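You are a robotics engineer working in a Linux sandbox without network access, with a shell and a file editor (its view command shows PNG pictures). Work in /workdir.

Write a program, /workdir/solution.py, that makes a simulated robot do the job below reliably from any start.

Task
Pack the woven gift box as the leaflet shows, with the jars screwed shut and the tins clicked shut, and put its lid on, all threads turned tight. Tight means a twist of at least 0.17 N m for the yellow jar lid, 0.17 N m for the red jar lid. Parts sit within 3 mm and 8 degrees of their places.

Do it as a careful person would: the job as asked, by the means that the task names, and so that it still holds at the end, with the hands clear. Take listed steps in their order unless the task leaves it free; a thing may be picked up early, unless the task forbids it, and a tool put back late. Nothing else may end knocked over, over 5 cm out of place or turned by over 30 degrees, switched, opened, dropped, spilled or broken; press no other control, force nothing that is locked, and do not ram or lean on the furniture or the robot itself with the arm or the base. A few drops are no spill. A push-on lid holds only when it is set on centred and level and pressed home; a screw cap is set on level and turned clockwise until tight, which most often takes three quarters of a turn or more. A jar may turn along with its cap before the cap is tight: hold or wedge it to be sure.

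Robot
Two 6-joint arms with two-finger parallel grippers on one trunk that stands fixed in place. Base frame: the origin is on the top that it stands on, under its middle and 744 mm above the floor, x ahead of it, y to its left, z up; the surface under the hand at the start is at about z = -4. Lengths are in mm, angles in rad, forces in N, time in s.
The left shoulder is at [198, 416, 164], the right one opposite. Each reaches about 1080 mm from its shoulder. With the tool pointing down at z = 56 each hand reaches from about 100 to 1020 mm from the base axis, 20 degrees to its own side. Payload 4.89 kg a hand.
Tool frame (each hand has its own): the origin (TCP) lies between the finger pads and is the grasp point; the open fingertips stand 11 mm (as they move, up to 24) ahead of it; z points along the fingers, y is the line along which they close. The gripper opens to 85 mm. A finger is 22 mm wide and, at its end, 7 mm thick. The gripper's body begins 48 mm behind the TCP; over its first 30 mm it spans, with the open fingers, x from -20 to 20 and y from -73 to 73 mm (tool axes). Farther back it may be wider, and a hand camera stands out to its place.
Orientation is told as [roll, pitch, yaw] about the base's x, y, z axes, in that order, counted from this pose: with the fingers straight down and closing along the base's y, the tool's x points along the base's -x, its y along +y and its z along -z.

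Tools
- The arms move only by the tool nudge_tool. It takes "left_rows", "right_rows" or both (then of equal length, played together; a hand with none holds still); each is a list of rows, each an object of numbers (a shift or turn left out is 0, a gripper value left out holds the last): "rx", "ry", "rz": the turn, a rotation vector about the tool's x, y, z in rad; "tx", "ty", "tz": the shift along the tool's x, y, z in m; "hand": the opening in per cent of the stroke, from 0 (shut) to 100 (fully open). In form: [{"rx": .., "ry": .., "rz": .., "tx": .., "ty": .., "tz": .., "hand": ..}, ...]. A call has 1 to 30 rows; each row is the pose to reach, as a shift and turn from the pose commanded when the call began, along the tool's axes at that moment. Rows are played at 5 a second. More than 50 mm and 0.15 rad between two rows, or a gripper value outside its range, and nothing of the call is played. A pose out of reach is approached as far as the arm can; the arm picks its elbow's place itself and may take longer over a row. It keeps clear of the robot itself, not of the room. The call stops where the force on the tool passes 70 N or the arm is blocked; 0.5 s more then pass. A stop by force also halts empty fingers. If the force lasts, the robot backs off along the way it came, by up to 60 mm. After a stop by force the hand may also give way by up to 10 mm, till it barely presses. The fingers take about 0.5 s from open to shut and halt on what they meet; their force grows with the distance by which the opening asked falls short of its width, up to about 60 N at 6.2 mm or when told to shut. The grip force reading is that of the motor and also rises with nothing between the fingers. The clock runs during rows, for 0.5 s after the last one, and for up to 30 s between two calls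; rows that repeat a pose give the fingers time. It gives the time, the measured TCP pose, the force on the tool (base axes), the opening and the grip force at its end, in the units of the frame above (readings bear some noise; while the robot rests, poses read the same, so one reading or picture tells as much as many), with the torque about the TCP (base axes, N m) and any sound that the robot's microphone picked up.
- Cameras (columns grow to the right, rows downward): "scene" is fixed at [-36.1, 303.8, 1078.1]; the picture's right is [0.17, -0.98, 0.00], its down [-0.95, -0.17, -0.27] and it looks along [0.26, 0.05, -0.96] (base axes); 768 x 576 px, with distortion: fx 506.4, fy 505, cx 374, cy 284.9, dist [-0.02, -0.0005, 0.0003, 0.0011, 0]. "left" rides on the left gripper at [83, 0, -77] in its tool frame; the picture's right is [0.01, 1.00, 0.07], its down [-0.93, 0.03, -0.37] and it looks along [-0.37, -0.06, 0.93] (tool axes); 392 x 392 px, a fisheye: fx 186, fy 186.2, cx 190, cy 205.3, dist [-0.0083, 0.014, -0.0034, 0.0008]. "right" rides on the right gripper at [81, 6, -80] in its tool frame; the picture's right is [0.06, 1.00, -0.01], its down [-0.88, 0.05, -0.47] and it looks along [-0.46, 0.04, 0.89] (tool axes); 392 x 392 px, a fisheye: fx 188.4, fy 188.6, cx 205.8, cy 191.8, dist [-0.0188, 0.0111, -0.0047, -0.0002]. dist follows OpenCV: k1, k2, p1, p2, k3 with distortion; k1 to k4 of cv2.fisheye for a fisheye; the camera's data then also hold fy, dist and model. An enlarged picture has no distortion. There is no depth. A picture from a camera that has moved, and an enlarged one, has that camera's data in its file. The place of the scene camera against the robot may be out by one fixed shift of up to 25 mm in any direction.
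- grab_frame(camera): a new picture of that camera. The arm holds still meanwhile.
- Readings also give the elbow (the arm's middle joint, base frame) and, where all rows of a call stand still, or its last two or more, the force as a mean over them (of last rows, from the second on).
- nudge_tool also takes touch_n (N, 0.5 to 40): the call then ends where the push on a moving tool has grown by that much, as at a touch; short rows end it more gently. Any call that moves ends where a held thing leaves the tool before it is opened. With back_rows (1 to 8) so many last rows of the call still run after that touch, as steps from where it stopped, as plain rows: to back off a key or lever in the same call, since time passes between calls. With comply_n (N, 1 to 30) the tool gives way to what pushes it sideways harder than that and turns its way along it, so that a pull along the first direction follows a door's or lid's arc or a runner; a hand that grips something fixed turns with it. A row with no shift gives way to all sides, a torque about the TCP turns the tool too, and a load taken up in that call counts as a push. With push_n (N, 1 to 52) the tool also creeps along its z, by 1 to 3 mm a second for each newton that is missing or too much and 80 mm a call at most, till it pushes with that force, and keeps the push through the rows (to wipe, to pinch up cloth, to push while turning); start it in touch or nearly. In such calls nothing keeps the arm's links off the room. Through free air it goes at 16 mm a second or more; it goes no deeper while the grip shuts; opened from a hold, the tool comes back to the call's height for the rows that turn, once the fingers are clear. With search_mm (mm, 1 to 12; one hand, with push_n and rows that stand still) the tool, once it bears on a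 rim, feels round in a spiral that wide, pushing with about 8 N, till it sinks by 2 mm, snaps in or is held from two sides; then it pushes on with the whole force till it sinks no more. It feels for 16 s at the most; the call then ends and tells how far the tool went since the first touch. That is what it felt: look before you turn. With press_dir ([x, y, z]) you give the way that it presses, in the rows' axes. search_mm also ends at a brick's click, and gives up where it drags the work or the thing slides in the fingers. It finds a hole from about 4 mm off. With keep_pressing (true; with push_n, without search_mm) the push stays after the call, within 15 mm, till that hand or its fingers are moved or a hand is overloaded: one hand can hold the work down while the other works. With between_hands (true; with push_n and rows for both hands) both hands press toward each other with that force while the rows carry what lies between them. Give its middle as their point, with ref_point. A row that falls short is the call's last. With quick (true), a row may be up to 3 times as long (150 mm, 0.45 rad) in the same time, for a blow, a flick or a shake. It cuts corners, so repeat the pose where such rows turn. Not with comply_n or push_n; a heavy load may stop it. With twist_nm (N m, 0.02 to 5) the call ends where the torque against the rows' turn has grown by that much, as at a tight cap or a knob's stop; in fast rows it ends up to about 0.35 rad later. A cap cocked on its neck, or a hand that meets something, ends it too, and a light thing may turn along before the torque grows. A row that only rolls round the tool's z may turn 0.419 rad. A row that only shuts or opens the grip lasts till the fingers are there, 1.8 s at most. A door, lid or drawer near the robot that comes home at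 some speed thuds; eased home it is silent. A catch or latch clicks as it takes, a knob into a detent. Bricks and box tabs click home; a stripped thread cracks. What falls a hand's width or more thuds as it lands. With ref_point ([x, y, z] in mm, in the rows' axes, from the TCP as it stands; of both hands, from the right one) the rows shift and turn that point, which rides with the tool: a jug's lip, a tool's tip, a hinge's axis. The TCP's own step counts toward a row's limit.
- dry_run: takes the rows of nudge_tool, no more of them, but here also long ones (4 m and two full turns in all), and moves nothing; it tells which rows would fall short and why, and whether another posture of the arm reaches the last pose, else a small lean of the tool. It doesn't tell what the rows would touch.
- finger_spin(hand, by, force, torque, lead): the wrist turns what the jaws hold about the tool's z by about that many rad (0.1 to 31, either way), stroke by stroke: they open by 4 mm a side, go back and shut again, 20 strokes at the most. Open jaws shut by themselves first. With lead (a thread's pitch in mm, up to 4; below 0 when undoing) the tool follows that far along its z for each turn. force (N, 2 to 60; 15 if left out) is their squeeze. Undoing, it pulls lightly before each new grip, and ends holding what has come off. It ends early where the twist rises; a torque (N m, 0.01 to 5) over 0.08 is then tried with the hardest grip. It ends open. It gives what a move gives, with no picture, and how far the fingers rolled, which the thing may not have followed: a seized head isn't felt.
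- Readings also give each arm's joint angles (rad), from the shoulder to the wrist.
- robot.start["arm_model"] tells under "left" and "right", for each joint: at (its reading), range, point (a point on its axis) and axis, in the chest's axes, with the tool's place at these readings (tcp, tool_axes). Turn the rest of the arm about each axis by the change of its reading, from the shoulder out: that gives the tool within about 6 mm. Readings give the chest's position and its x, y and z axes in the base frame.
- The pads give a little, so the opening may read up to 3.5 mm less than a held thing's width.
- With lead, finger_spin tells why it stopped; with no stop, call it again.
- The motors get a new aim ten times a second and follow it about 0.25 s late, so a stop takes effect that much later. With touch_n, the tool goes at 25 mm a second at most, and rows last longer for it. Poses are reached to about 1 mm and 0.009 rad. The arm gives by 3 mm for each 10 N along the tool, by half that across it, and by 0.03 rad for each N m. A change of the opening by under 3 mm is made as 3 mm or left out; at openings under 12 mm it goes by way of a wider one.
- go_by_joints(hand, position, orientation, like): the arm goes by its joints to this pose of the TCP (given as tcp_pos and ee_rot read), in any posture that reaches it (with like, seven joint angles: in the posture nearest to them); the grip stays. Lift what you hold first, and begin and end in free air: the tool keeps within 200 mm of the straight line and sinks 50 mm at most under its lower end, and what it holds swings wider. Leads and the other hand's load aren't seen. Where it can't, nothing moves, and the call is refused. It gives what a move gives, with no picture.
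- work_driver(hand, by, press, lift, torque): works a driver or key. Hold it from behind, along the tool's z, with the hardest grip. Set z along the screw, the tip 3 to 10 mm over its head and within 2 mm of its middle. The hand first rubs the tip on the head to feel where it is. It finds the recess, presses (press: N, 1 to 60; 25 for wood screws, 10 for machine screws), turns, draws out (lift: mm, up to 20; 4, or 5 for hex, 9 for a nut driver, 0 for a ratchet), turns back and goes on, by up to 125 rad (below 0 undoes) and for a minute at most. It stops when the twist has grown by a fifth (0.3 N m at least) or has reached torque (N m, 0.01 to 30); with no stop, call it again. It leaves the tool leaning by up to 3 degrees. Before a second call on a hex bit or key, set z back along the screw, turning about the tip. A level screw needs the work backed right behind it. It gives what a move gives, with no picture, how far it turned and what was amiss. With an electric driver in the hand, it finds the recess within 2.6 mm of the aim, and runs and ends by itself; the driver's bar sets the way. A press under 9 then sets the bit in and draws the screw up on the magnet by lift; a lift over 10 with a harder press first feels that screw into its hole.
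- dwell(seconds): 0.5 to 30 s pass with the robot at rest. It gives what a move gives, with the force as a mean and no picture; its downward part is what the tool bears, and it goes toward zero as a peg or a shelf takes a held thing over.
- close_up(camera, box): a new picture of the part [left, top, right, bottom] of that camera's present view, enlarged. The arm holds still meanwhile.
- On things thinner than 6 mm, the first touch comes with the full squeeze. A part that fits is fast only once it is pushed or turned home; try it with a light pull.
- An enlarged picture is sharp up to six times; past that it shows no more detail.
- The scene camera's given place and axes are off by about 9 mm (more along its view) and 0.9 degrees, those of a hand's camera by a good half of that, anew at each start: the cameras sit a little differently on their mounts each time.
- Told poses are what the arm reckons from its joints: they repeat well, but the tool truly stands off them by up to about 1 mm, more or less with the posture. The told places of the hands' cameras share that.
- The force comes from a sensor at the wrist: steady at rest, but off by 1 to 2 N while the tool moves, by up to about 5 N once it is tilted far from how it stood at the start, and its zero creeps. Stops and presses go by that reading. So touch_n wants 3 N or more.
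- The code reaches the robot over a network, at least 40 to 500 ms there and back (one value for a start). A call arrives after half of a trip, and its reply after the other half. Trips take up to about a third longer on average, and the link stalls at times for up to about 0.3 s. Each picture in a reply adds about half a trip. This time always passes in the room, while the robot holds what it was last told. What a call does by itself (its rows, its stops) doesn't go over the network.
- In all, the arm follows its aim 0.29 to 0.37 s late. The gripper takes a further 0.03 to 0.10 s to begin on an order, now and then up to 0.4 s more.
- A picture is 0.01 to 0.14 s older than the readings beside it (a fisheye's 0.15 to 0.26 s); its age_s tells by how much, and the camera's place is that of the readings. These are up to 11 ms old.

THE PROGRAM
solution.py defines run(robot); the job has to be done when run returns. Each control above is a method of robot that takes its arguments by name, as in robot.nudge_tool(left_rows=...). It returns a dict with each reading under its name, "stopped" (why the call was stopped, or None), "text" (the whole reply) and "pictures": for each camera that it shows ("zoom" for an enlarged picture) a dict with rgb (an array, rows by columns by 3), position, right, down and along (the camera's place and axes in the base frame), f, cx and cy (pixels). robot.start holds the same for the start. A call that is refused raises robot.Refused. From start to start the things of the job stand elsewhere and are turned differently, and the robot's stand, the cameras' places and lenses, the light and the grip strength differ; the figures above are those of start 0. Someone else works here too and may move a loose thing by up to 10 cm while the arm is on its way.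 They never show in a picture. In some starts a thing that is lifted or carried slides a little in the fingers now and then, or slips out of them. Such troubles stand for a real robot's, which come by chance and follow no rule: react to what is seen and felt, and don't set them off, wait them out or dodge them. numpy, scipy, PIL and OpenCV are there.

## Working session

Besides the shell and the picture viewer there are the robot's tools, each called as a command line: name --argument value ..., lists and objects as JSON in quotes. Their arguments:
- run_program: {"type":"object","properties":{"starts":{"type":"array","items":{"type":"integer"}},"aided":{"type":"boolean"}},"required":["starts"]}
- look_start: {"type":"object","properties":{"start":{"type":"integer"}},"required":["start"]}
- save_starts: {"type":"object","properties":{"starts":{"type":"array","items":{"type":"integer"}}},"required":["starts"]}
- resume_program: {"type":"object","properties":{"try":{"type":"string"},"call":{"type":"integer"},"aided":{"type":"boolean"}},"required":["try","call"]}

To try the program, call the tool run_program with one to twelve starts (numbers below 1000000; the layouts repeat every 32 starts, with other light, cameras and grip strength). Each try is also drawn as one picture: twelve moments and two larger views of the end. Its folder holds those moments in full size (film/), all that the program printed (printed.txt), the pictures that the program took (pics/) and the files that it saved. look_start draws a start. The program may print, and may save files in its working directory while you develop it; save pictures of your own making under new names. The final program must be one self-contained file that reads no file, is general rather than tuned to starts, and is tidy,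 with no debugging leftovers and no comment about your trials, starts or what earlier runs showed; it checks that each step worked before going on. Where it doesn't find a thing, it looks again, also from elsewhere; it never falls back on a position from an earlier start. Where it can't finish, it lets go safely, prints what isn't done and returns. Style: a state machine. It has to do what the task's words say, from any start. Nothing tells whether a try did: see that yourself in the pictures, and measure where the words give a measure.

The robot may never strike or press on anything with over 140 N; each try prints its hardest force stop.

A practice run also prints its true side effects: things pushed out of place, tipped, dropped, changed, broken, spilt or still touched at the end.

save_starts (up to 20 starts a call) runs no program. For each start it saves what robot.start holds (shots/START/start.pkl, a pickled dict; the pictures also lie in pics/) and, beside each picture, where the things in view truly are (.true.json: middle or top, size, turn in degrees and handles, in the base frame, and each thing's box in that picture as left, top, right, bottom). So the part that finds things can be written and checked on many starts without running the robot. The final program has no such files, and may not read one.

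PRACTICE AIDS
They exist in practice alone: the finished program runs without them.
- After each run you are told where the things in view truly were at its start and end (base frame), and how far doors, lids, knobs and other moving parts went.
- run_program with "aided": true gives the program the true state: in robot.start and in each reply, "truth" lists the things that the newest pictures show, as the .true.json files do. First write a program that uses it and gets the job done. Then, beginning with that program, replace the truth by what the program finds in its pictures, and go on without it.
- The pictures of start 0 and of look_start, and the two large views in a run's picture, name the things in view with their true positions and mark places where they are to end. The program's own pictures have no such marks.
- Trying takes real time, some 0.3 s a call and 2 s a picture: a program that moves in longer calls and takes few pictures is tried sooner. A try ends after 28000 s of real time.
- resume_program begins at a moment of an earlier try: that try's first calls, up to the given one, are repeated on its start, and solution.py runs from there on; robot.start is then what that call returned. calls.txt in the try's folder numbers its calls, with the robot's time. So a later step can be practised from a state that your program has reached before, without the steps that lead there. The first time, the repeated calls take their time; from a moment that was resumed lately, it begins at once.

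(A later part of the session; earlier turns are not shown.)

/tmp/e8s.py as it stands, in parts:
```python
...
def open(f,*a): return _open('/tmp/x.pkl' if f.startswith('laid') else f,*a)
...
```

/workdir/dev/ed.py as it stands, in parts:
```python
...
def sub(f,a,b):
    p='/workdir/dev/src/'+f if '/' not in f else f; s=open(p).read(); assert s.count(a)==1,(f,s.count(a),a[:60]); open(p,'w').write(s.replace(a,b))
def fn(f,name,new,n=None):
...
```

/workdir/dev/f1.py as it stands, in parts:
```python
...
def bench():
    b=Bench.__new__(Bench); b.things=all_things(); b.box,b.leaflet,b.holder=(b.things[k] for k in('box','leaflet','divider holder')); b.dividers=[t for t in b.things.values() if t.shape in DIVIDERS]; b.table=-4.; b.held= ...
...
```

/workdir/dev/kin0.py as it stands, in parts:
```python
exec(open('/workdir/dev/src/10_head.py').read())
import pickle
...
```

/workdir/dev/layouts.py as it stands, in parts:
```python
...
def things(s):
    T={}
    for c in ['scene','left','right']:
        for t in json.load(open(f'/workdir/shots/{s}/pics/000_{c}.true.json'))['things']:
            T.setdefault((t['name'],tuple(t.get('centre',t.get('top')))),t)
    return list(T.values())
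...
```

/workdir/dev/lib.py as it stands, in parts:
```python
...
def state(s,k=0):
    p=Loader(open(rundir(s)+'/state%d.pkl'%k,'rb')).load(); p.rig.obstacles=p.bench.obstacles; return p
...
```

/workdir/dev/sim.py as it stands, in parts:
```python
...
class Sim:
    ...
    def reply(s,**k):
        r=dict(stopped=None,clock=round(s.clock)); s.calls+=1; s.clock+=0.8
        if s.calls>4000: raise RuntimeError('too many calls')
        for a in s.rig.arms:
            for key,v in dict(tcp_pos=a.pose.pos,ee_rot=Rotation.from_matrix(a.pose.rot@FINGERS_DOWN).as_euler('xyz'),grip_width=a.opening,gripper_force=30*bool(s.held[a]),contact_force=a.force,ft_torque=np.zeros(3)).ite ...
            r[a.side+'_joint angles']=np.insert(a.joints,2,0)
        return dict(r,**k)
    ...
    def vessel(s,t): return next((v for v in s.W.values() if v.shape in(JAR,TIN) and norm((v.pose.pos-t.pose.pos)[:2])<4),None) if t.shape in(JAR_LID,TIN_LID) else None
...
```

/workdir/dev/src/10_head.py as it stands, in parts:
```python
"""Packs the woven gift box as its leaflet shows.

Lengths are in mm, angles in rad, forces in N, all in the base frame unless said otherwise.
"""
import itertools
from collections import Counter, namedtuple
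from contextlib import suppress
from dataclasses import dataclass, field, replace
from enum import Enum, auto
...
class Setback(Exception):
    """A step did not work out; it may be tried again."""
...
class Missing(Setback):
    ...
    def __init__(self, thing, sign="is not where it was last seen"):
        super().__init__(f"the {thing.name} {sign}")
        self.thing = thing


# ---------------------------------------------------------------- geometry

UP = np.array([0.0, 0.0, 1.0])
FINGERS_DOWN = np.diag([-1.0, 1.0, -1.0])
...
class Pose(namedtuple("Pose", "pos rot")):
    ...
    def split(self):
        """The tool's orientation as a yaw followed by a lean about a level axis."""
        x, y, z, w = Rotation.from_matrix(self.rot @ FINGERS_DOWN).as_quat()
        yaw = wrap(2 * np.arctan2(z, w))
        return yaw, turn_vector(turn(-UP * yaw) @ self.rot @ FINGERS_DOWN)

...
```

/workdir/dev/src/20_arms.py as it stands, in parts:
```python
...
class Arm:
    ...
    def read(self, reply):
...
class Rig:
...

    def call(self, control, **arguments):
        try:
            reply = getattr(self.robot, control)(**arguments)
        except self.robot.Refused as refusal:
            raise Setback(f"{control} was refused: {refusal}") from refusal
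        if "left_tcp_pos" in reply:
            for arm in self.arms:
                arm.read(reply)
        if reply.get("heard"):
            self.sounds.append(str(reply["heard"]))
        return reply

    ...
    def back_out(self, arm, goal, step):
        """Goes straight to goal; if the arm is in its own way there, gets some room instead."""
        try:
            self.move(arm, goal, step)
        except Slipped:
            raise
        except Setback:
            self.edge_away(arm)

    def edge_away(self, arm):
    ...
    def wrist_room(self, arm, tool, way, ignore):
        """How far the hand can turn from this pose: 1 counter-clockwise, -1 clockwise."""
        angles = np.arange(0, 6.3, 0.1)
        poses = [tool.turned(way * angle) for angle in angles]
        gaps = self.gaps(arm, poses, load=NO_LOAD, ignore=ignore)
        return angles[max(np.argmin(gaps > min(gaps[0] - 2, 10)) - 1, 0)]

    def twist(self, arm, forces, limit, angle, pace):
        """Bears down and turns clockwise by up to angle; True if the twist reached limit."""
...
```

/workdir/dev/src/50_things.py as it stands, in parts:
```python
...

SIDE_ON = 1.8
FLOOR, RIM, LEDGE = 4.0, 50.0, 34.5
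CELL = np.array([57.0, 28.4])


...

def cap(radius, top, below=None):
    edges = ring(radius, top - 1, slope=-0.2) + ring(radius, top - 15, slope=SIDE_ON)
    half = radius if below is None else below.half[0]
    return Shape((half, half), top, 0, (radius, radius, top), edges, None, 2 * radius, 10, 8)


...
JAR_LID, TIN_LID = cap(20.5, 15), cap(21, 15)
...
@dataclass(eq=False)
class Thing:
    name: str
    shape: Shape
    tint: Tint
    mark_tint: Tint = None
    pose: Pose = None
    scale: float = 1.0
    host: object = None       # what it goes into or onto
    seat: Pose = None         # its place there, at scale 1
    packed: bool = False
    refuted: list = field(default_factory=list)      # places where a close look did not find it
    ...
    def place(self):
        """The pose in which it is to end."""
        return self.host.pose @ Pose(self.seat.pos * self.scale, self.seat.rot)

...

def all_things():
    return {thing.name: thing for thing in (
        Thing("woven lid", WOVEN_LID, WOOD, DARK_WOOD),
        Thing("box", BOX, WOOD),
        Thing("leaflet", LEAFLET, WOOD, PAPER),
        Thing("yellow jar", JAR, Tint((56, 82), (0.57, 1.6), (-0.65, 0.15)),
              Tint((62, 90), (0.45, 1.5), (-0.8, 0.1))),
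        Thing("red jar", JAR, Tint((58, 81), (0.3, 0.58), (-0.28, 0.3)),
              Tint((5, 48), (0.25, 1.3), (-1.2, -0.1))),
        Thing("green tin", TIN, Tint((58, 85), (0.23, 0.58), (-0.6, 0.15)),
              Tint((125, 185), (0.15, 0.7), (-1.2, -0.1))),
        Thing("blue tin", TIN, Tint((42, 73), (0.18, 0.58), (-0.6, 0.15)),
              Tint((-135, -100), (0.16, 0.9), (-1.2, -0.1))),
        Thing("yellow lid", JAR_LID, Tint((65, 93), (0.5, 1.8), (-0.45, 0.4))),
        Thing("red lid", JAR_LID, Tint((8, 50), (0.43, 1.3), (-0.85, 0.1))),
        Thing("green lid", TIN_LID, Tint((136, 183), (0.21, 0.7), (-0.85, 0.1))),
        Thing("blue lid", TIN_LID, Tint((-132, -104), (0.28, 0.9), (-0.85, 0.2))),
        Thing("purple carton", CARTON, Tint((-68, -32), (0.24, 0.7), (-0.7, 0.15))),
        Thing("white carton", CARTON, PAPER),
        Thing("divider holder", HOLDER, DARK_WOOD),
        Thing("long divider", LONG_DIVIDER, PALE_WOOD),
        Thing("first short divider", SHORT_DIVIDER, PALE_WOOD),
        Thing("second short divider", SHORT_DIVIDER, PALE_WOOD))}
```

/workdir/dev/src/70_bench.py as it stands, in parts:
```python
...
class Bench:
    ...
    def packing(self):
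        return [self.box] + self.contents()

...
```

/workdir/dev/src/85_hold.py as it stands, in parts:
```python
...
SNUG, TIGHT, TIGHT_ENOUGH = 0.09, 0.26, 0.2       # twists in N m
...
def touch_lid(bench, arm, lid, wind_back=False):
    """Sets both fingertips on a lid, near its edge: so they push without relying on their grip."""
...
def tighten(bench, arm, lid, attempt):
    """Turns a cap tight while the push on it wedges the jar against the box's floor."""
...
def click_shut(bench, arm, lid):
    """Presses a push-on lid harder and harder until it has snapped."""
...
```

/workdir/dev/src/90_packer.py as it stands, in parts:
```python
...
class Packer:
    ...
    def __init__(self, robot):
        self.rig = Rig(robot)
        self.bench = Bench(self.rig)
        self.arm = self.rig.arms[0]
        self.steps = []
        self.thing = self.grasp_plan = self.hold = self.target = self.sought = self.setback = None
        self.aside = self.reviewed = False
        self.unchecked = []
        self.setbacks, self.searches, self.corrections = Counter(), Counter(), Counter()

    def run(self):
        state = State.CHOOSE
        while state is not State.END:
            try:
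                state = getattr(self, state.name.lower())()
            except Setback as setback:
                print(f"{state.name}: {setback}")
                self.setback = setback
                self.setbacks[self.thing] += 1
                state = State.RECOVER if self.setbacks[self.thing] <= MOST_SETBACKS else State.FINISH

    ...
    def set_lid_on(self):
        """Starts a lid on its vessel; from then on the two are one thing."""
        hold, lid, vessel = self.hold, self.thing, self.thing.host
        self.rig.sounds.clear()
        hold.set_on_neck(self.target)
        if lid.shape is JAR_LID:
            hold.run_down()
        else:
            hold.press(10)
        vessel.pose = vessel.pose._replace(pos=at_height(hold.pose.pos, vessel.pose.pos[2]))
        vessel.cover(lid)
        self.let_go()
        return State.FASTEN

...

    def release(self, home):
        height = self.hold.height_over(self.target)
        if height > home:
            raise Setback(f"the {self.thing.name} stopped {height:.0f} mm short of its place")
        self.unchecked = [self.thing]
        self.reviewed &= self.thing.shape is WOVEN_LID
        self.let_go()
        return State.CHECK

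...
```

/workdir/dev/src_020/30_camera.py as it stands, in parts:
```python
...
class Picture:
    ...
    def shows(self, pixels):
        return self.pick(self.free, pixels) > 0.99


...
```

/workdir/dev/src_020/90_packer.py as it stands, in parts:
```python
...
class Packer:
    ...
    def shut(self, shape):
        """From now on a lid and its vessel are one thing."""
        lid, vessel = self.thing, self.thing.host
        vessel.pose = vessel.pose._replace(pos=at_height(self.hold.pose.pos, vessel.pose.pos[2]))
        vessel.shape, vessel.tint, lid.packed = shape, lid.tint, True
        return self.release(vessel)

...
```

```bash
cd /workdir && cat dev/src/30_camera.py dev/src/40_edges.py dev/src/60_finder.py
```

```text
# ---------------------------------------------------------------- cameras

class Picture:
    """A picture of a hand's camera, with its lens and its place."""

    def __init__(self, data, camera, robot_balls):
        self.rgb = np.asarray(data["rgb"])
        self.camera = camera
        self.focal = np.array([data["f"], data.get("fy", data["f"])])
        self.centre = np.array([data["cx"], data["cy"]]) - 0.4
        self.fisheye = np.asarray(data["dist"]) if data.get("model") == "fisheye" else None
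        axes = np.array([data["right"], data["down"], data["along"]]).T
        self.told = Pose(np.array(data["position"], float), Rotation.from_matrix(axes).as_matrix())
        self.robot_balls = robot_balls
        self.cast = np.zeros(3, np.float32)

    @property
    def pose(self):
        fix = self.camera.correction
        return Pose(self.told.to_base(fix.pos), self.told.rot @ fix.rot)

    def bent(self, angle):
        return angle * np.polyval(np.r_[self.fisheye[::-1], 1], angle ** 2)

    def project_local(self, local):
        if self.fisheye is None:
            flat = local[..., :2] / np.maximum(local[..., 2:], 1e-3)
        else:
            angle = np.minimum(np.arctan2(norm(local[..., :2]), local[..., 2]), 1.5)
            flat = unit(local[..., :2]) * self.bent(angle)[..., None]
        return flat * self.focal + self.centre

    def project(self, points):
        return self.project_local(self.pose.to_local(points))

    def directions(self, pixels):
        """The rays through pixels, in the camera's axes."""
        flat = (pixels - self.centre) / self.focal
        if self.fisheye is None:
            return unit(np.concatenate([flat, np.ones_like(flat[..., :1])], -1))
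        angles = np.linspace(0, 1.5, 300)
        angle = np.interp(norm(flat), self.bent(angles), angles)[..., None]
        return np.concatenate([unit(flat) * np.sin(angle), np.cos(angle)], -1)

    @cached_property
    def shades(self):
        """Brightness and two colour axes, as logarithms, so that steps don't depend on the light."""
        axes = np.array([[1, 1, 1], [2.4, -2.4, 0], [1.2, 1.2, -2.4]], np.float32) / 3
        return np.log(self.rgb.astype(np.float32) + 20) @ axes.T

    @cached_property
    def free(self):
        """The pixels that show the room, not the robot, what it holds or the lens's rim."""
        height, width = self.rgb.shape[:2]
        rays = self.directions(np.stack(np.meshgrid(np.arange(1.5, width, 4),
                                                    np.arange(1.5, height, 4)), -1))
        centres = self.pose.to_local(self.robot_balls[:, :3])
        sines = (self.robot_balls[:, 3] + 2) / norm(centres)
        outside = sines < 0.75
        hidden = (rays @ unit(centres[outside]).T > np.sqrt(1 - sines[outside] ** 2)).any(-1)
        if self.fisheye is not None:
            hidden |= rays[..., 2] < np.cos(1.02)
        return cv2.resize((~hidden).astype(np.float32), (width, height))

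    @staticmethod
    def pick(image, pixels):
        """The image's values at these pixels; zero outside it."""
        flat = np.clip(pixels, -9, 9000).reshape(-1, pixels.shape[-2], 2).astype(np.float32)
        values = cv2.remap(image, flat, None, cv2.INTER_LINEAR)
        return values.reshape(pixels.shape[:-1] + image.shape[2:])

    def shows(self, pixels):
        return self.pick(self.free, pixels) > 0.99


class Camera:
    """The camera on one hand, and the error of its told place."""

    def __init__(self, rig, arm):
        self.rig, self.arm = rig, arm
        self.correction = Pose(np.zeros(3), np.eye(3))
        self.lens = self.frame()
        self.mount = Pose(arm.pose.to_local(self.lens.told.pos), arm.pose.rot.T @ self.lens.told.rot)

    def picture(self, data, of_load=False):
        arm, other = self.arm, self.rig.other(self.arm)
        trunk = np.linspace(np.c_[TRUNK[0], TRUNK[2]], np.c_[TRUNK[1], TRUNK[2]], 30).reshape(-1, 4)
        return Picture(data, self, np.vstack([
            placed_balls(hand_balls(arm.opening), *arm.pose),
            placed_balls(NO_LOAD if of_load else arm.load, *arm.pose),
            placed_balls(hand_balls(other.opening), *other.pose),
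            arm.link_balls(arm.joints)[:sum(LINK_BALLS[:3])], other.link_balls(other.joints), trunk]))

    def frame(self):
        return self.picture(self.rig.call("grab_frame", camera=self.arm.side)["pictures"][self.arm.side])

    def zoom(self, points, of_load=False):
        """An enlarged picture that holds these points."""
        told = self.mount.to_local(self.arm.pose.to_local(points))
        local = self.correction.to_local(told)
        flat = local[:, :2] / np.maximum(local[:, 2:], 1.0)
        middle, half = (flat.max(0) + flat.min(0)) / 2, np.ptp(flat, axis=0).max() / 2
        corners = np.clip(middle + half * np.array([[-1, -1], [-1, 1], [1, -1], [1, 1]]), -1.6, 1.6)
        pixels = np.sort(self.lens.project_local(np.c_[corners, np.ones(4)]), axis=0)
        box = np.clip(np.r_[np.floor(pixels[1]), np.ceil(pixels[2])], 0, self.lens.rgb.shape[0])
        reply = self.rig.call("close_up", camera=self.arm.side, box=box.astype(int).tolist())
        return self.picture(reply["pictures"]["zoom"], of_load)

    def above(self, place, yaw, lean=0.0):
        """The tool's pose that brings the camera to this place."""
        pose = Pose.down(place, yaw, lean)
        return pose.shifted(-pose.rot @ self.mount.to_base(self.correction.pos))

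    def viewpoint(self, subject, place, yaw):
        """The easiest pose from which the camera sees subject, near this place and tool yaw."""
        shifts = [np.zeros(3)] + [r * heading(a) for r in (35, 70, 120) for a in np.arange(8) * np.pi / 4]
        options = sorted(((0.012 * norm(shift) + 0.005 * rise + 0.3 * abs(spin) + abs(lean),
                           tuple(place + shift + rise * UP), yaw + spin, lean)
                          for shift in shifts for rise in (0, 50, 110)
                          for spin in np.arange(-7, 9) * np.pi / 8 for lean in (0, 0.35, -0.35)))
        best = (np.inf, None)
        for first in range(0, len(options), 150):
            part = options[first:first + 150]
            if part[0][0] >= best[0]:
                break
            poses = [self.above(*option[1:]) for option in part]
            sight = unit(np.array([pose.to_local(subject) for pose in poses]) - self.mount.pos)
            seen = (sight[:, 0] > -0.45) & (sight[:, 0] < 0.35) & (np.abs(sight[:, 1]) < 0.55)
            costs = np.where(seen, [option[0] for option in part], np.inf)
            costs += self.rig.strain(self.arm, poses, least=8)
            for i in np.argsort(costs):
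                if costs[i] < best[0] and self.rig.can_make_way(self.arm, [poses[i]]):
                    best = (costs[i], poses[i])
        if best[1] is None:
            raise Setback(f"the {self.arm.side} camera cannot look at {np.round(subject)}")
        return best[1]


def feature_tracks(pictures):
    """Spots seen in several pictures: for each sighting its spot, its picture and its ray."""
    sift = cv2.SIFT_create(contrastThreshold=0.015, enable_precise_upscale=True)
    rays, looks = [], []
    for picture in pictures:
        mask = cv2.erode((picture.free > 0.99).astype(np.uint8), np.ones((9, 9), np.uint8))
        spots, look = sift.detectAndCompute(cv2.cvtColor(picture.rgb, cv2.COLOR_RGB2GRAY), mask)
        rays.append(picture.directions(np.array([s.pt for s in spots]).reshape(-1, 2)))
        looks.append(look)
    first = np.cumsum([0] + [len(r) for r in rays])
    pairs = [np.zeros((0, 2), int)]
    for i, j in itertools.combinations(range(len(pictures)), 2):
        baseline = pictures[j].told.pos - pictures[i].told.pos
        if min(len(rays[i]), len(rays[j])) < 3 or norm(baseline) < 20:
            continue
        matches = np.array([(a.queryIdx, a.trainIdx)
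                            for a, b in cv2.BFMatcher().knnMatch(looks[i], looks[j], k=2)
                            if a.distance < 0.75 * b.distance], int).reshape(-1, 2)
        a = rays[i][matches[:, 0]] @ pictures[i].told.rot.T
        b = rays[j][matches[:, 1]] @ pictures[j].told.rot.T
        across = np.cross(a, b)
        depth = (np.cross(baseline, b) * across).sum(-1) / (norm(across) ** 2 + 1e-12)
        height = pictures[i].told.pos[2] + depth * a[:, 2]
        meet = (np.abs(unit(across) @ baseline) < 30) & (depth > 140) & (depth < 900) & (height > -90)
        pairs.append(matches[meet] + [first[i], first[j]])
    pairs = np.vstack(pairs)
    graph = coo_matrix((np.ones(len(pairs)), pairs.T), shape=(first[-1], first[-1]))
    return (connected_components(graph, directed=False)[1],
            np.repeat(np.arange(len(pictures)), np.diff(first)), np.vstack(rays))


def calibrate(camera, pictures):
    """Finds how the camera truly sits on the hand, so that rays to the same spots meet."""
    spots, views, rays = feature_tracks(pictures)
    places, axes = stacked([p.told for p in pictures])
    kept, error = np.ones(len(spots), bool), np.zeros(6)

    def misses(guess):
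        origins = (places + axes @ guess[:3])[views[kept]]
        lines = np.einsum("nij,nj->ni", (axes @ turn(guess[3:] / 1000))[views[kept]], rays[kept])
        across = np.eye(3) - lines[:, :, None] * lines[:, None, :]
        sums, pulls = np.zeros((index.max() + 1, 3, 3)), np.zeros((index.max() + 1, 3, 1))
        np.add.at(sums, index, across)
        np.add.at(pulls, index, across @ origins[..., None])
        points = np.linalg.solve(sums + 1e-9 * np.eye(3), pulls)[..., 0]
        return np.r_[(unit(points[index] - origins) - lines).ravel(), guess * 5e-5]

    for limit in (0.02, 0.006, 0.004, 0.003, 0.003):
        kept &= np.bincount(spots, kept)[spots] >= 2
        if kept.sum() < 120:
            raise Setback(f"the {camera.arm.side} camera saw too little to be calibrated")
        index = np.unique(spots[kept], return_inverse=True)[1]
        fit = least_squares(misses, error, loss="cauchy", f_scale=limit / 3, max_nfev=15)
        error = fit.x
        kept[np.flatnonzero(kept)[norm(fit.fun[:-6].reshape(-1, 3)) > limit]] = False
    camera.correction = Pose(error[:3], turn(error[3:] / 1000))
    return kept.sum()


# ---------------------------------------------------------------- fitting edge models

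class Edges(namedtuple("Edges", "points along outward facing sign")):
    """Points on a thing's edges, each seen only from the side that it faces.

    sign: 1 brighter inside, -1 darker inside, 0 any change.
    """

    def __add__(self, other):
        return Edges(*(np.concatenate(pair) for pair in zip(self, other)))

    def placed(self, pose, scale):
        return Edges(pose.to_base(self.points * scale), self.along @ pose.rot.T,
                     self.outward @ pose.rot.T, self.facing @ pose.rot.T, self.sign)


def level_edges(points, outward, sign, slope):
    """Level edges that face up, or outward by slope."""
    return Edges(points, np.cross(UP, outward), outward,
                 np.cos(slope) * UP + np.sin(slope) * outward, np.full(len(points), sign))


def ring(radius, z, sign=0, slope=0.0, count=48):
    outward = heading(np.arange(count) * 2 * np.pi / count)
    return level_edges(radius * outward + z * UP, outward, sign, slope)


def sides(axis, offset, span, z, sign=0, slope=0.0, count=14):
    """Two facing straight edges at plus and minus offset on a level axis."""
    outward = np.repeat([np.eye(3)[axis], -np.eye(3)[axis]], count, axis=0)
    spread = np.tile(np.linspace(-span, span, count), 2)[:, None]
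    return level_edges(offset * outward + spread * np.cross(UP, outward) + z * UP, outward, sign, slope)


def rectangle(half_x, half_y, z, sign=0, slope=0.0, count=14):
    return (sides(0, half_x, 0.88 * half_y, z, sign, slope, count)
            + sides(1, half_y, 0.88 * half_x, z, sign, slope, round(count * half_x / half_y)))


def edge_strength(steps, sign):
    """How well changes of shade, taken outward across an edge, suit its sign."""
    return np.where(sign == 0, norm(steps), np.maximum(-sign * steps[..., 0], 0))


def in_sight(picture, edges, screens):
    """Which edge points face the camera and lie behind none of these blocks."""
    sight = picture.pose.pos - edges.points
    steps = edges.points + np.arange(3.0, 100, 5)[:, None, None] * unit(sight)
    balls = np.concatenate([steps, np.ones_like(steps[..., :1])], -1)
    return np.all([(sight * edges.facing).sum(-1) > 0]
                  + [block.gaps(balls).min(0) > 0 for block in screens], 0)


def in_picture(picture, edges):
    """The edges' pixels, their outward normals there, and the pixels to a millimetre."""
    pixels = picture.project(edges.points)
    along = unit(picture.project(edges.points + 0.1 * edges.along) - pixels)
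    normals = along[:, ::-1] * [1, -1]
    outward = picture.project(edges.points + 0.1 * edges.outward) - pixels
    normals *= np.sign((normals * outward).sum(-1, keepdims=True))
    local = picture.pose.to_local(edges.points.mean(0))
    return pixels, normals, picture.focal[0] / (local[2] if picture.fisheye is None else norm(local))


def search_edges(pictures, edges, pose, scale, shifts, spins, blur=0.6, screens=()):
    """Of all these shifts and turns of a pose, the one at which the edges show best."""
    scores = np.zeros((len(spins), len(shifts)))
    for picture in pictures:
        width = max(1.0, blur * in_picture(picture, edges.placed(pose, scale))[2])
        image = cv2.GaussianBlur(picture.shades, (0, 0), width)
        for i, spin in enumerate(spins):
            placed = edges.placed(Pose(pose.pos, turn(spin) @ pose.rot), scale)
            across = width * in_picture(picture, placed)[1]
            pixels = picture.project(placed.points + shifts[:, None])
            strength = edge_strength(picture.pick(image, pixels + across)
                                     - picture.pick(image, pixels - across), edges.sign)
            shown = (picture.shows(pixels + across) & picture.shows(pixels - across)
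                     & in_sight(picture, placed, screens))
            scores[i] += np.where(shown, strength / (strength + 0.15), 0.15).mean(1)
    spin, shift = np.unravel_index(scores.argmax(), scores.shape)
    return Pose(pose.pos + shifts[shift], turn(spins[spin]) @ pose.rot)


def lattice(first, second, step):
    """Shifts that span plus and minus two vectors."""
    a, b = (np.linspace(-1, 1, 2 * int(np.ceil(norm(v) / step)) + 1)[:, None] * v for v in (first, second))
    return (a[:, None] + b).reshape(-1, 3)


def nearest_edges(picture, placed, reach, screens):
    """Looks across each model edge for the picture's: its pixel, normal, and whether shown and found."""
    pixels, normals, density = in_picture(picture, placed)
    image = cv2.GaussianBlur(picture.shades, (0, 0), 0.8)
    span = max(reach * density, 2.0)
    offsets = np.arange(-np.ceil(span) - 1.5, np.ceil(span) + 1.75, 0.5)
    line = pixels[:, None] + offsets[:, None] * normals[:, None]
    sideways = (normals[:, ::-1] * [1, -1])[:, None]
    profile = np.mean([picture.pick(image, line + k * sideways) for k in (-1.5, 0, 1.5)], 0)
    strength = edge_strength(profile[:, 4:] - profile[:, :-4], placed.sign[:, None])
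    before, middle, after = strength[:, :-2], strength[:, 1:-1], strength[:, 2:]
    offsets = offsets[3:-3]
    rating = middle * (middle >= before) * (middle >= after) * np.exp(-(offsets / span) ** 2)
    best = np.arange(len(pixels)), rating.argmax(1)
    bow = np.minimum(before[best] - 2 * middle[best] + after[best], -1e-6)
    offset = offsets[best[1]] + np.clip(0.25 * (before[best] - after[best]) / bow, -0.5, 0.5)
    shown = picture.shows(line).all(1) & in_sight(picture, placed, screens)
    return pixels + offset[:, None] * normals, normals / density, shown, shown & (rating[best] > 0.025)


Fit = namedtuple("Fit", "pose scale support weakest")


def fit_edges(pictures, edges, pose, scale, freedoms, reaches=(1.5, 0.8, 0.6), slack=0.3, screens=()):
    """Settles a model onto the pictures' edges.

    Each row of freedoms is a likely change: a shift, a turn and a change of scale.
    """
    freedoms = np.asarray(freedoms, float)
    amounts = np.zeros(len(freedoms))

    def changed(amounts):
        change = amounts @ freedoms
        return Pose(pose.pos + change[:3], turn(change[3:6]) @ pose.rot), scale + change[6]

    def misses(amounts):
        points = edges.placed(*changed(amounts)).points
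        parts = [((picture.project(points) - pixels) * normals).sum(-1)[found]
                 for picture, (pixels, normals, _, found) in zip(pictures, matches)]
        return np.concatenate(parts + [0.5 * slack * amounts])

    for reach in reaches:
        placed = edges.placed(*changed(amounts))
        matches = [nearest_edges(picture, placed, reach, screens) for picture in pictures]
        result = least_squares(misses, amounts, loss="cauchy", f_scale=slack * reach / reaches[-1],
                               max_nfev=12)
        amounts = result.x
    close = np.split(np.abs(result.fun) < 1.5 * slack, np.cumsum([match[3].sum() for match in matches]))
    close, shown = np.array([(part.sum(), match[2].sum()) for part, match in zip(close, matches)]).T
    return Fit(*changed(amounts), close.sum() / (shown.sum() + 1), ((close + 2) / (shown + 3)).min())


def freedoms(shift=(0, 0, 0), spin=(0, 0, 0), scale=0.0, axes=np.eye(3)):
    """Rows for fit_edges: likely shifts along and turns about the given axes."""
    rows = np.zeros((7, 7))
    rows[:3, :3], rows[3:6, 3:6], rows[6, 6] = (axes * shift).T, (axes * spin).T, scale
    return rows[rows.any(1)]


# ---------------------------------------------------------------- finding things in pictures

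WORK_AREA = np.array([[-110.0, -450.0], [700.0, 980.0]])


def colours(pictures, points, facing=None):
    """For each picture the shades at these points, masked where it does not show them well."""
    found = []
    for picture in pictures:
        pixels, sight = picture.project(points), unit(picture.pose.pos - points)
        shown = picture.shows(pixels) & (sight[..., 2] > 0.5)
        if facing is not None:
            shown &= (sight * facing).sum(-1) > 0
        found.append(np.ma.array(picture.pick(picture.shades, pixels) - picture.cast,
                                 mask=np.repeat(~shown[..., None], 3, -1)))
    return np.ma.stack(found)


def grid(area, step, z):
    xs, ys = (np.arange(low, high, step) for low, high in np.transpose(area))
    return np.stack(np.meshgrid(xs, ys, [z], indexing="ij"), -1)[:, :, 0]


class Ground:
    """The shades all over the table, by which each picture's colour cast is taken out."""

    STEP = 8.0

    def __init__(self, pictures, z):
        self.points = grid(WORK_AREA, self.STEP, z)
        seen = colours(pictures, self.points)
        casts = np.zeros((len(pictures), 1, 1, 3))
        for _ in range(4):
            self.shades = np.ma.median(seen - casts, 0)
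            casts = np.ma.median(seen - self.shades, (1, 2), keepdims=True).filled(0)
        ahead = norm(self.points[..., :2] - [280, 150]) < 280
        samples = self.shades[ahead].compressed().reshape(-1, 3)
        grey = np.median(samples, 0)
        for _ in range(8):
            grey = np.average(samples, 0, np.exp(-norm((samples - grey) / [0.3, 0.05, 0.05]) ** 2))
        self.shades -= grey
        for picture in pictures:
            self.balance(picture)

    @cached_property
    def bare(self):
        """Where nothing but the table's grey was seen."""
        return norm(self.shades.filled(9) / [0.5, 0.12, 0.12]) < 1

    def balance(self, picture):
        change = (colours([picture], self.points)[0] - self.shades)[self.bare]
        picture.cast = picture.cast + np.ma.median(change, 0).filled(0)
        return picture


def likeness(pictures, thing):
    """How well the colours at the thing's pose suit it, from 0 to 1."""
    shape = thing.shape
    inside = thing.points(shape.outline(-shape.margin))
    seen = colours(pictures, inside).compressed().reshape(-1, 3)
    score = thing.tint.match(seen).sum() / (len(seen) + 1)
    if shape.mark is not None:
        mark = shape.mark.placed(thing.pose, thing.scale)
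        seen = colours(pictures, mark.points, mark.facing).compressed().reshape(-1, 3)
        score *= min(1.0, 3 * (thing.mark_tint.match(seen).sum() + 0.5) / (len(seen) + 3))
    return score


def top_is_ahead(pictures, lying):
    """Whether the front half of a lying thing's label bears more ink; the bold print is near the top."""
    def ink(side):
        label = hoops(lying.shape.half[1], side * np.arange(2, 12, 0.5)).placed(lying.pose, lying.scale)
        seen = colours(pictures, label.points, label.facing - 0.3 * UP)
        value = seen[..., 0] + 0.7 * norm(seen[..., 1:])
        return value.std() - value.mean()

    return bool(ink(1) > ink(-1))


def is_hollow(pictures, lid):
    """Whether a cap shows its inside, which is darker than its rim."""
    rim, inside = (colours(pictures, lid.points(lid.shape.outline(-inset)))[..., 0] for inset in (1.2, 3.5))
    return bool(np.ma.median(rim - inside) > 0.11)


def is_covered(pictures, vessel):
    """Whether a vessel's top is all of one shade, as a lid is."""
    seen = colours(pictures, vessel.points([vessel.shape.outline(-inset) for inset in np.arange(3, 13)]))
    return bool(np.ma.median(np.sqrt(seen.var(1).sum(-1))) < 0.09)


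def patches(pictures, thing, area, step, foot):
    """Poses at which a patch of the thing's colour and outline stands out, the clearest first."""
    shape, half = thing.shape, np.array(thing.shape.top[:2])
    points = grid(area, step, foot + shape.top[2] * thing.scale)
    seen = colours(pictures, points)
    shown = ~seen.mask[..., 0]
    share = ((thing.tint.match(seen.data) * shown).sum(0) / (shown.sum(0) + 0.3)).astype(np.float32)
    margin = shape.margin
    yaws = np.arange(0, min(shape.period, np.pi) or 1e-9, 1.5 * margin / half.max())
    reach = int((norm(half) + 4 * margin) * thing.scale / step) + 2
    scores = []
    for yaw in yaws:
        kernel = np.zeros((2 * reach + 1,) * 2, np.float32)
        for side, weight in ((-margin, 1.0), (1.5 * margin, -0.7)):
            cells = np.rint(shape.outline(side) @ turn(UP * yaw).T * thing.scale / step).astype(int)
            np.add.at(kernel, (cells[:, 0] + reach, cells[:, 1] + reach), weight / len(cells))
        scores.append(cv2.filter2D(share, -1, kernel, borderType=cv2.BORDER_CONSTANT))
    best, yaw = np.max(scores, 0), yaws[np.argmax(scores, 0)] - np.pi
    peaks = (best == ndimage.maximum_filter(best, int((half.min() + 20) / step))) & (best > 0.2)
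    order = np.argsort(-best[peaks])
    return [(score, Pose.upright(at_height(point, foot), yaw))
            for score, point, yaw in zip(best[peaks][order], points[peaks][order], yaw[peaks][order])]


def sightings(pictures, thing, others, area, step, foot, unsure=0.0):
    """Places where the thing may stand, clear of the others, with their scores; the best first."""
    found = []
    size = norm(thing.shape.edges.points[:, :2]).max()
    free = freedoms((step, step, 2 if unsure or step < 2 else 0.5), (0, 0, 0.1 * bool(thing.shape.period)), unsure)
    for score, pose in patches(pictures, thing, area, step, foot):
        middle = np.r_[pose.pos + 12 * UP, 0.6 * min(thing.shape.half)]
        if any(other.blocks[0].gaps(middle) < 0 for other in others):
            continue
        near = sorted((p for p in pictures if p.shows(p.project(pose.pos[None] + 30 * UP))[0]),
                      key=lambda p: norm(p.pose.pos - pose.pos))[:6] or pictures
        if size < 50:
            pose = search_edges(near, thing.shape.edges, pose, thing.scale,
                                lattice(*(12 * np.eye(3)[:2]), 1.5), [0 * UP], 1.2)
        reaches = np.geomspace(step + (0.02 + unsure) * size, 0.6 * step, 4)
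        fit = fit_edges(near, thing.shape.edges, pose, thing.scale, free, reaches, 0.15 + 0.15 * step)
        guess = replace(thing, pose=fit.pose, scale=fit.scale)
        found.append((np.sqrt(score * likeness(near, guess)) * fit.support * min(len(near) / 2, 1), guess))
        if len(found) == 8:
            break
    return sorted(found, key=lambda item: -item[0])
```

```bash
cd /workdir && cp -r dev/src dev/src_031 && python3 - <<'E'
exec(open('dev/ed.py').read())
sub('10_head.py','''"""Packs the woven gift box as its leaflet shows.

''','''"""Packs the woven gift box as its leaflet shows.

The state machine is Packer, at the end of this file. It surveys the table with the hands' cameras
and reads the leaflet. Then each part in turn is grasped, carried, set in its place, fastened if it is
a lid, and checked. A step that does not work out raises a Setback, which leads through RECOVER back
to CHOOSE, or to FINISH when there have been too many.

''')
sub('10_head.py','x, y, z, w = Rotation.from_matrix(self.rot @ FINGERS_DOWN).as_quat()','z, w = Rotation.from_matrix(self.rot @ FINGERS_DOWN).as_quat()[2:]')
sub('10_head.py','''        self.thing = thing

''','''        self.thing = thing


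SETBACKS = (Setback, ValueError, IndexError)      # a picture that shows too little can fail a fit

''')
sub('20_arms.py','''    def call(self, control, **arguments):
''','''    def call(self, control, **arguments):
        """Calls one of the robot's controls, and takes down the readings and sounds of its reply."""
''')
sub('30_camera.py','''    return kept.sum()
''','')
sub('50_things.py','''SIDE_ON = 1.8
FLOOR, RIM, LEDGE = 4.0, 50.0, 34.5
CELL = np.array([57.0, 28.4])
''','''SIDE_ON = 1.8                             # the slope of an edge that is seen from the side only
FLOOR, RIM, LEDGE = 4.0, 50.0, 34.5       # heights on the box; its lid rests on the ledge
CELL = np.array([57.0, 28.4])             # from the middle of the box to that of a corner cell
''')
sub('50_things.py','''def cap(radius, top, below=None):
''','''def cap(radius, top, below=None):
    """A round lid, by itself or on a vessel."""
''')
sub('50_things.py','''class Thing:
''','''class Thing:
    """One thing of the job, and what is known of it."""
''')
sub('50_things.py','''def all_things():
''','''def all_things():
    """The things by their names. An open vessel is told by its contents and its label's bands."""
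''')
sub('70_bench.py','''                except Slipped:
                    raise
                except Setback:
                    continue
''','''                except Slipped:
                    raise
                except Setback:
                    continue
''')
P='90_packer.py'
sub(P,'''        self.setbacks, self.searches, self.corrections = Counter(), Counter(), Counter()
''','''        self.setbacks, self.searches, self.corrections, self.twists = (Counter() for _ in range(4))
''')
sub(P,'''        self.aside = self.reviewed = False
        self.unchecked = []
''','''        self.aside = False        # whether what is held goes back onto the table
        self.reviewed = False     # whether all the contents have been checked together
        self.unchecked = []
''')
sub(P,'''            except Setback as setback:
                print(f"{state.name}''','''            except SETBACKS as setback:
                print(f"{state.name}''')
sub(P,'''            except Setback as setback:
                print(f"FINISH''','''            except SETBACKS as setback:
                print(f"FINISH''')
for name,doc in dict(survey='Looks over the table and finds the large things.',search='Looks again for a thing that is missing.',
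   grasp='Takes the thing. One that stands a little off its place is only lifted free and set right.',
   carry='Measures the thing\'s place anew and brings the thing over it.',fasten='Screws a jar\'s lid tight, or clicks a tin\'s lid shut.',
   set_down_here='The last resort for a thing that could not be put aside.').items():
    sub(P,'    def %s(self):\n'%name,'    def %s(self):\n        """%s"""\n'%(name,doc))
sub(P,'    def release(self, home):\n','    def release(self, home):\n        """Lets go of the thing if it is within this height of its place."""\n')
fn(P,'tighten','''def tighten(bench, arm, lid, torque):
    """Turns a cap while the push on it wedges the jar against the box's floor; True once it is tight."""
    rig = bench.rig
    touch_lid(bench, arm, lid, wind_back=True)
    return rig.twist(arm, (18, 36, 52, 52), torque, rig.wrist_room(arm, arm.aim, -1, bench.packing()), 0.06)
''')
sub(P,'''        if lid.shape is JAR_LID:
            tighten(self.bench, self.arm, lid, self.setbacks[lid])
        else:
            click_shut(self.bench, self.arm, lid)
''','''        if lid.shape is TIN_LID:
            click_shut(self.bench, self.arm, lid)
        elif not tighten(self.bench, self.arm, lid, max(TIGHT - 0.02 * self.twists[lid], TIGHT_ENOUGH)):
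            self.twists[lid] += 1
            raise Setback(f"the {lid.name} still turns")
''')
E
python3 dev/lint.py; sed -n 22,34p dev/src/90_packer.py; dev/build.sh dev/exp/h.py; time python3 dev/sim.py 'range(0,32,4)' 0.12 2>&1 | tail -9
```

```text
never read: ['twists']
long: Counter({100: 45, 105: 28, 110: 9, 115: 5})
no doc: ['__init__', 'read', 'poses', '__init__', 'misses', 'blocks', '__init__', '__init__', '__init__', 'run']
    return steps


class State(Enum):
    CHOOSE = auto()
    SURVEY = auto()
    SEARCH = auto()
    CALIBRATE = auto()
    READ_LEAFLET = auto()
    GRASP = auto()
    CARRY = auto()
    SET_DOWN = auto()
    SLOT_IN = auto()
2564 solution.py
4 OK 967 cpu 15 | 0 OK 1042 cpu 19 {'moved red jar': 1, 'lean red jar': 2, 'aside red jar': 1, 'moved green tin': 1, 'refused': 1, 'lean blue tin': 1, 'aside blue tin': 1}  {'GRASP: the fingers met something at the blue tin': 1} 
8 OK 1226 cpu 36 | 12 OK 1396 cpu 33 | 16 OK 1005 cpu 21 | 20 OK 1315 cpu 39 | 24 OK 1042 cpu 21 | 28 OK 1145 cpu 31 {'slip long divider tips 0': 1, 'moved red jar': 1, 'slip green tin tips 1': 1, 'lean green tin': 2, 'aside green tin': 2, 'slip blue tin tips 1': 1, 'lean blue tin': 1, 'aside blue tin': 1, 'refused': 2, 'moved blue lid': 1}  {'CARRY: the right arm fell short of [335. 417. 117.] (the rows fell sho': 1} Traceback (most recent call last):
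  File "<stdin>", line 77, in <module>
  File "<string>", line 6, in fn
AssertionError: ('tighten', [])

real	2m2.200s
user	3m32.347s
sys	0m1.165s
```

```bash
cd /workdir && python3 - <<'E'
exec(open('dev/ed.py').read())
P='90_packer.py'
fn('85_hold.py','tighten','''def tighten(bench, arm, lid, torque):
    """Turns a cap while the push on it wedges the jar against the box's floor; True once it is tight."""
    rig = bench.rig
    touch_lid(bench, arm, lid, wind_back=True)
    return rig.twist(arm, (18, 36, 52, 52), torque, rig.wrist_room(arm, arm.aim, -1, bench.packing()), 0.06)
''')
sub(P,'''        if lid.shape is JAR_LID:
            tighten(self.bench, self.arm, lid, self.setbacks[lid])
        else:
            click_shut(self.bench, self.arm, lid)
''','''        if lid.shape is TIN_LID:
            click_shut(self.bench, self.arm, lid)
        elif not tighten(self.bench, self.arm, lid, max(TIGHT - 0.02 * self.twists[lid], TIGHT_ENOUGH)):
            self.twists[lid] += 1
            raise Setback(f"the {lid.name} still turns")
''')
E
grep -A10 '^def tighten' dev/src/85_hold.py; dev/build.sh dev/exp/h.py; python3 dev/sim.py '[1,2]' 0.1 2>&1 | tail -3; grep -h -E "twist_nm=0\.[12].*" runs/031_start*/log.txt | awk '{print $4, ($0~/torque/?"STOP":"-")}' | sed -E 's/(=0\.[0-9]{2})[0-9]+/\1/' | sort | uniq -c | tr '\n' ';'
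```

```text
def tighten(bench, arm, lid, torque):
    """Turns a cap while the push on it wedges the jar against the box's floor; True once it is tight."""
    rig = bench.rig
    touch_lid(bench, arm, lid, wind_back=True)
    return rig.twist(arm, (18, 36, 52, 52), torque, rig.wrist_room(arm, arm.aim, -1, bench.packing()), 0.06)


def click_shut(bench, arm, lid):
    """Presses a push-on lid harder and harder until it has snapped."""
    rig = bench.rig
    touch_lid(bench, arm, lid)
2563 solution.py
2 OK 898 cpu 15 | 1 OK 1032 cpu 19 |       3 twist_nm=0.2 -;      2 twist_nm=0.21 STOP;      1 twist_nm=0.22 -;      4 twist_nm=0.22 STOP;      3 twist_nm=0.23 STOP;      2 twist_nm=0.24 -;      2 twist_nm=0.24 STOP;      1 twist_nm=0.25 STOP;     13 twist_nm=0.26 -;     11 twist_nm=0.26 STOP;      1 twist_nm=0.27 STOP;      1 twist_nm=0.28 -;
```

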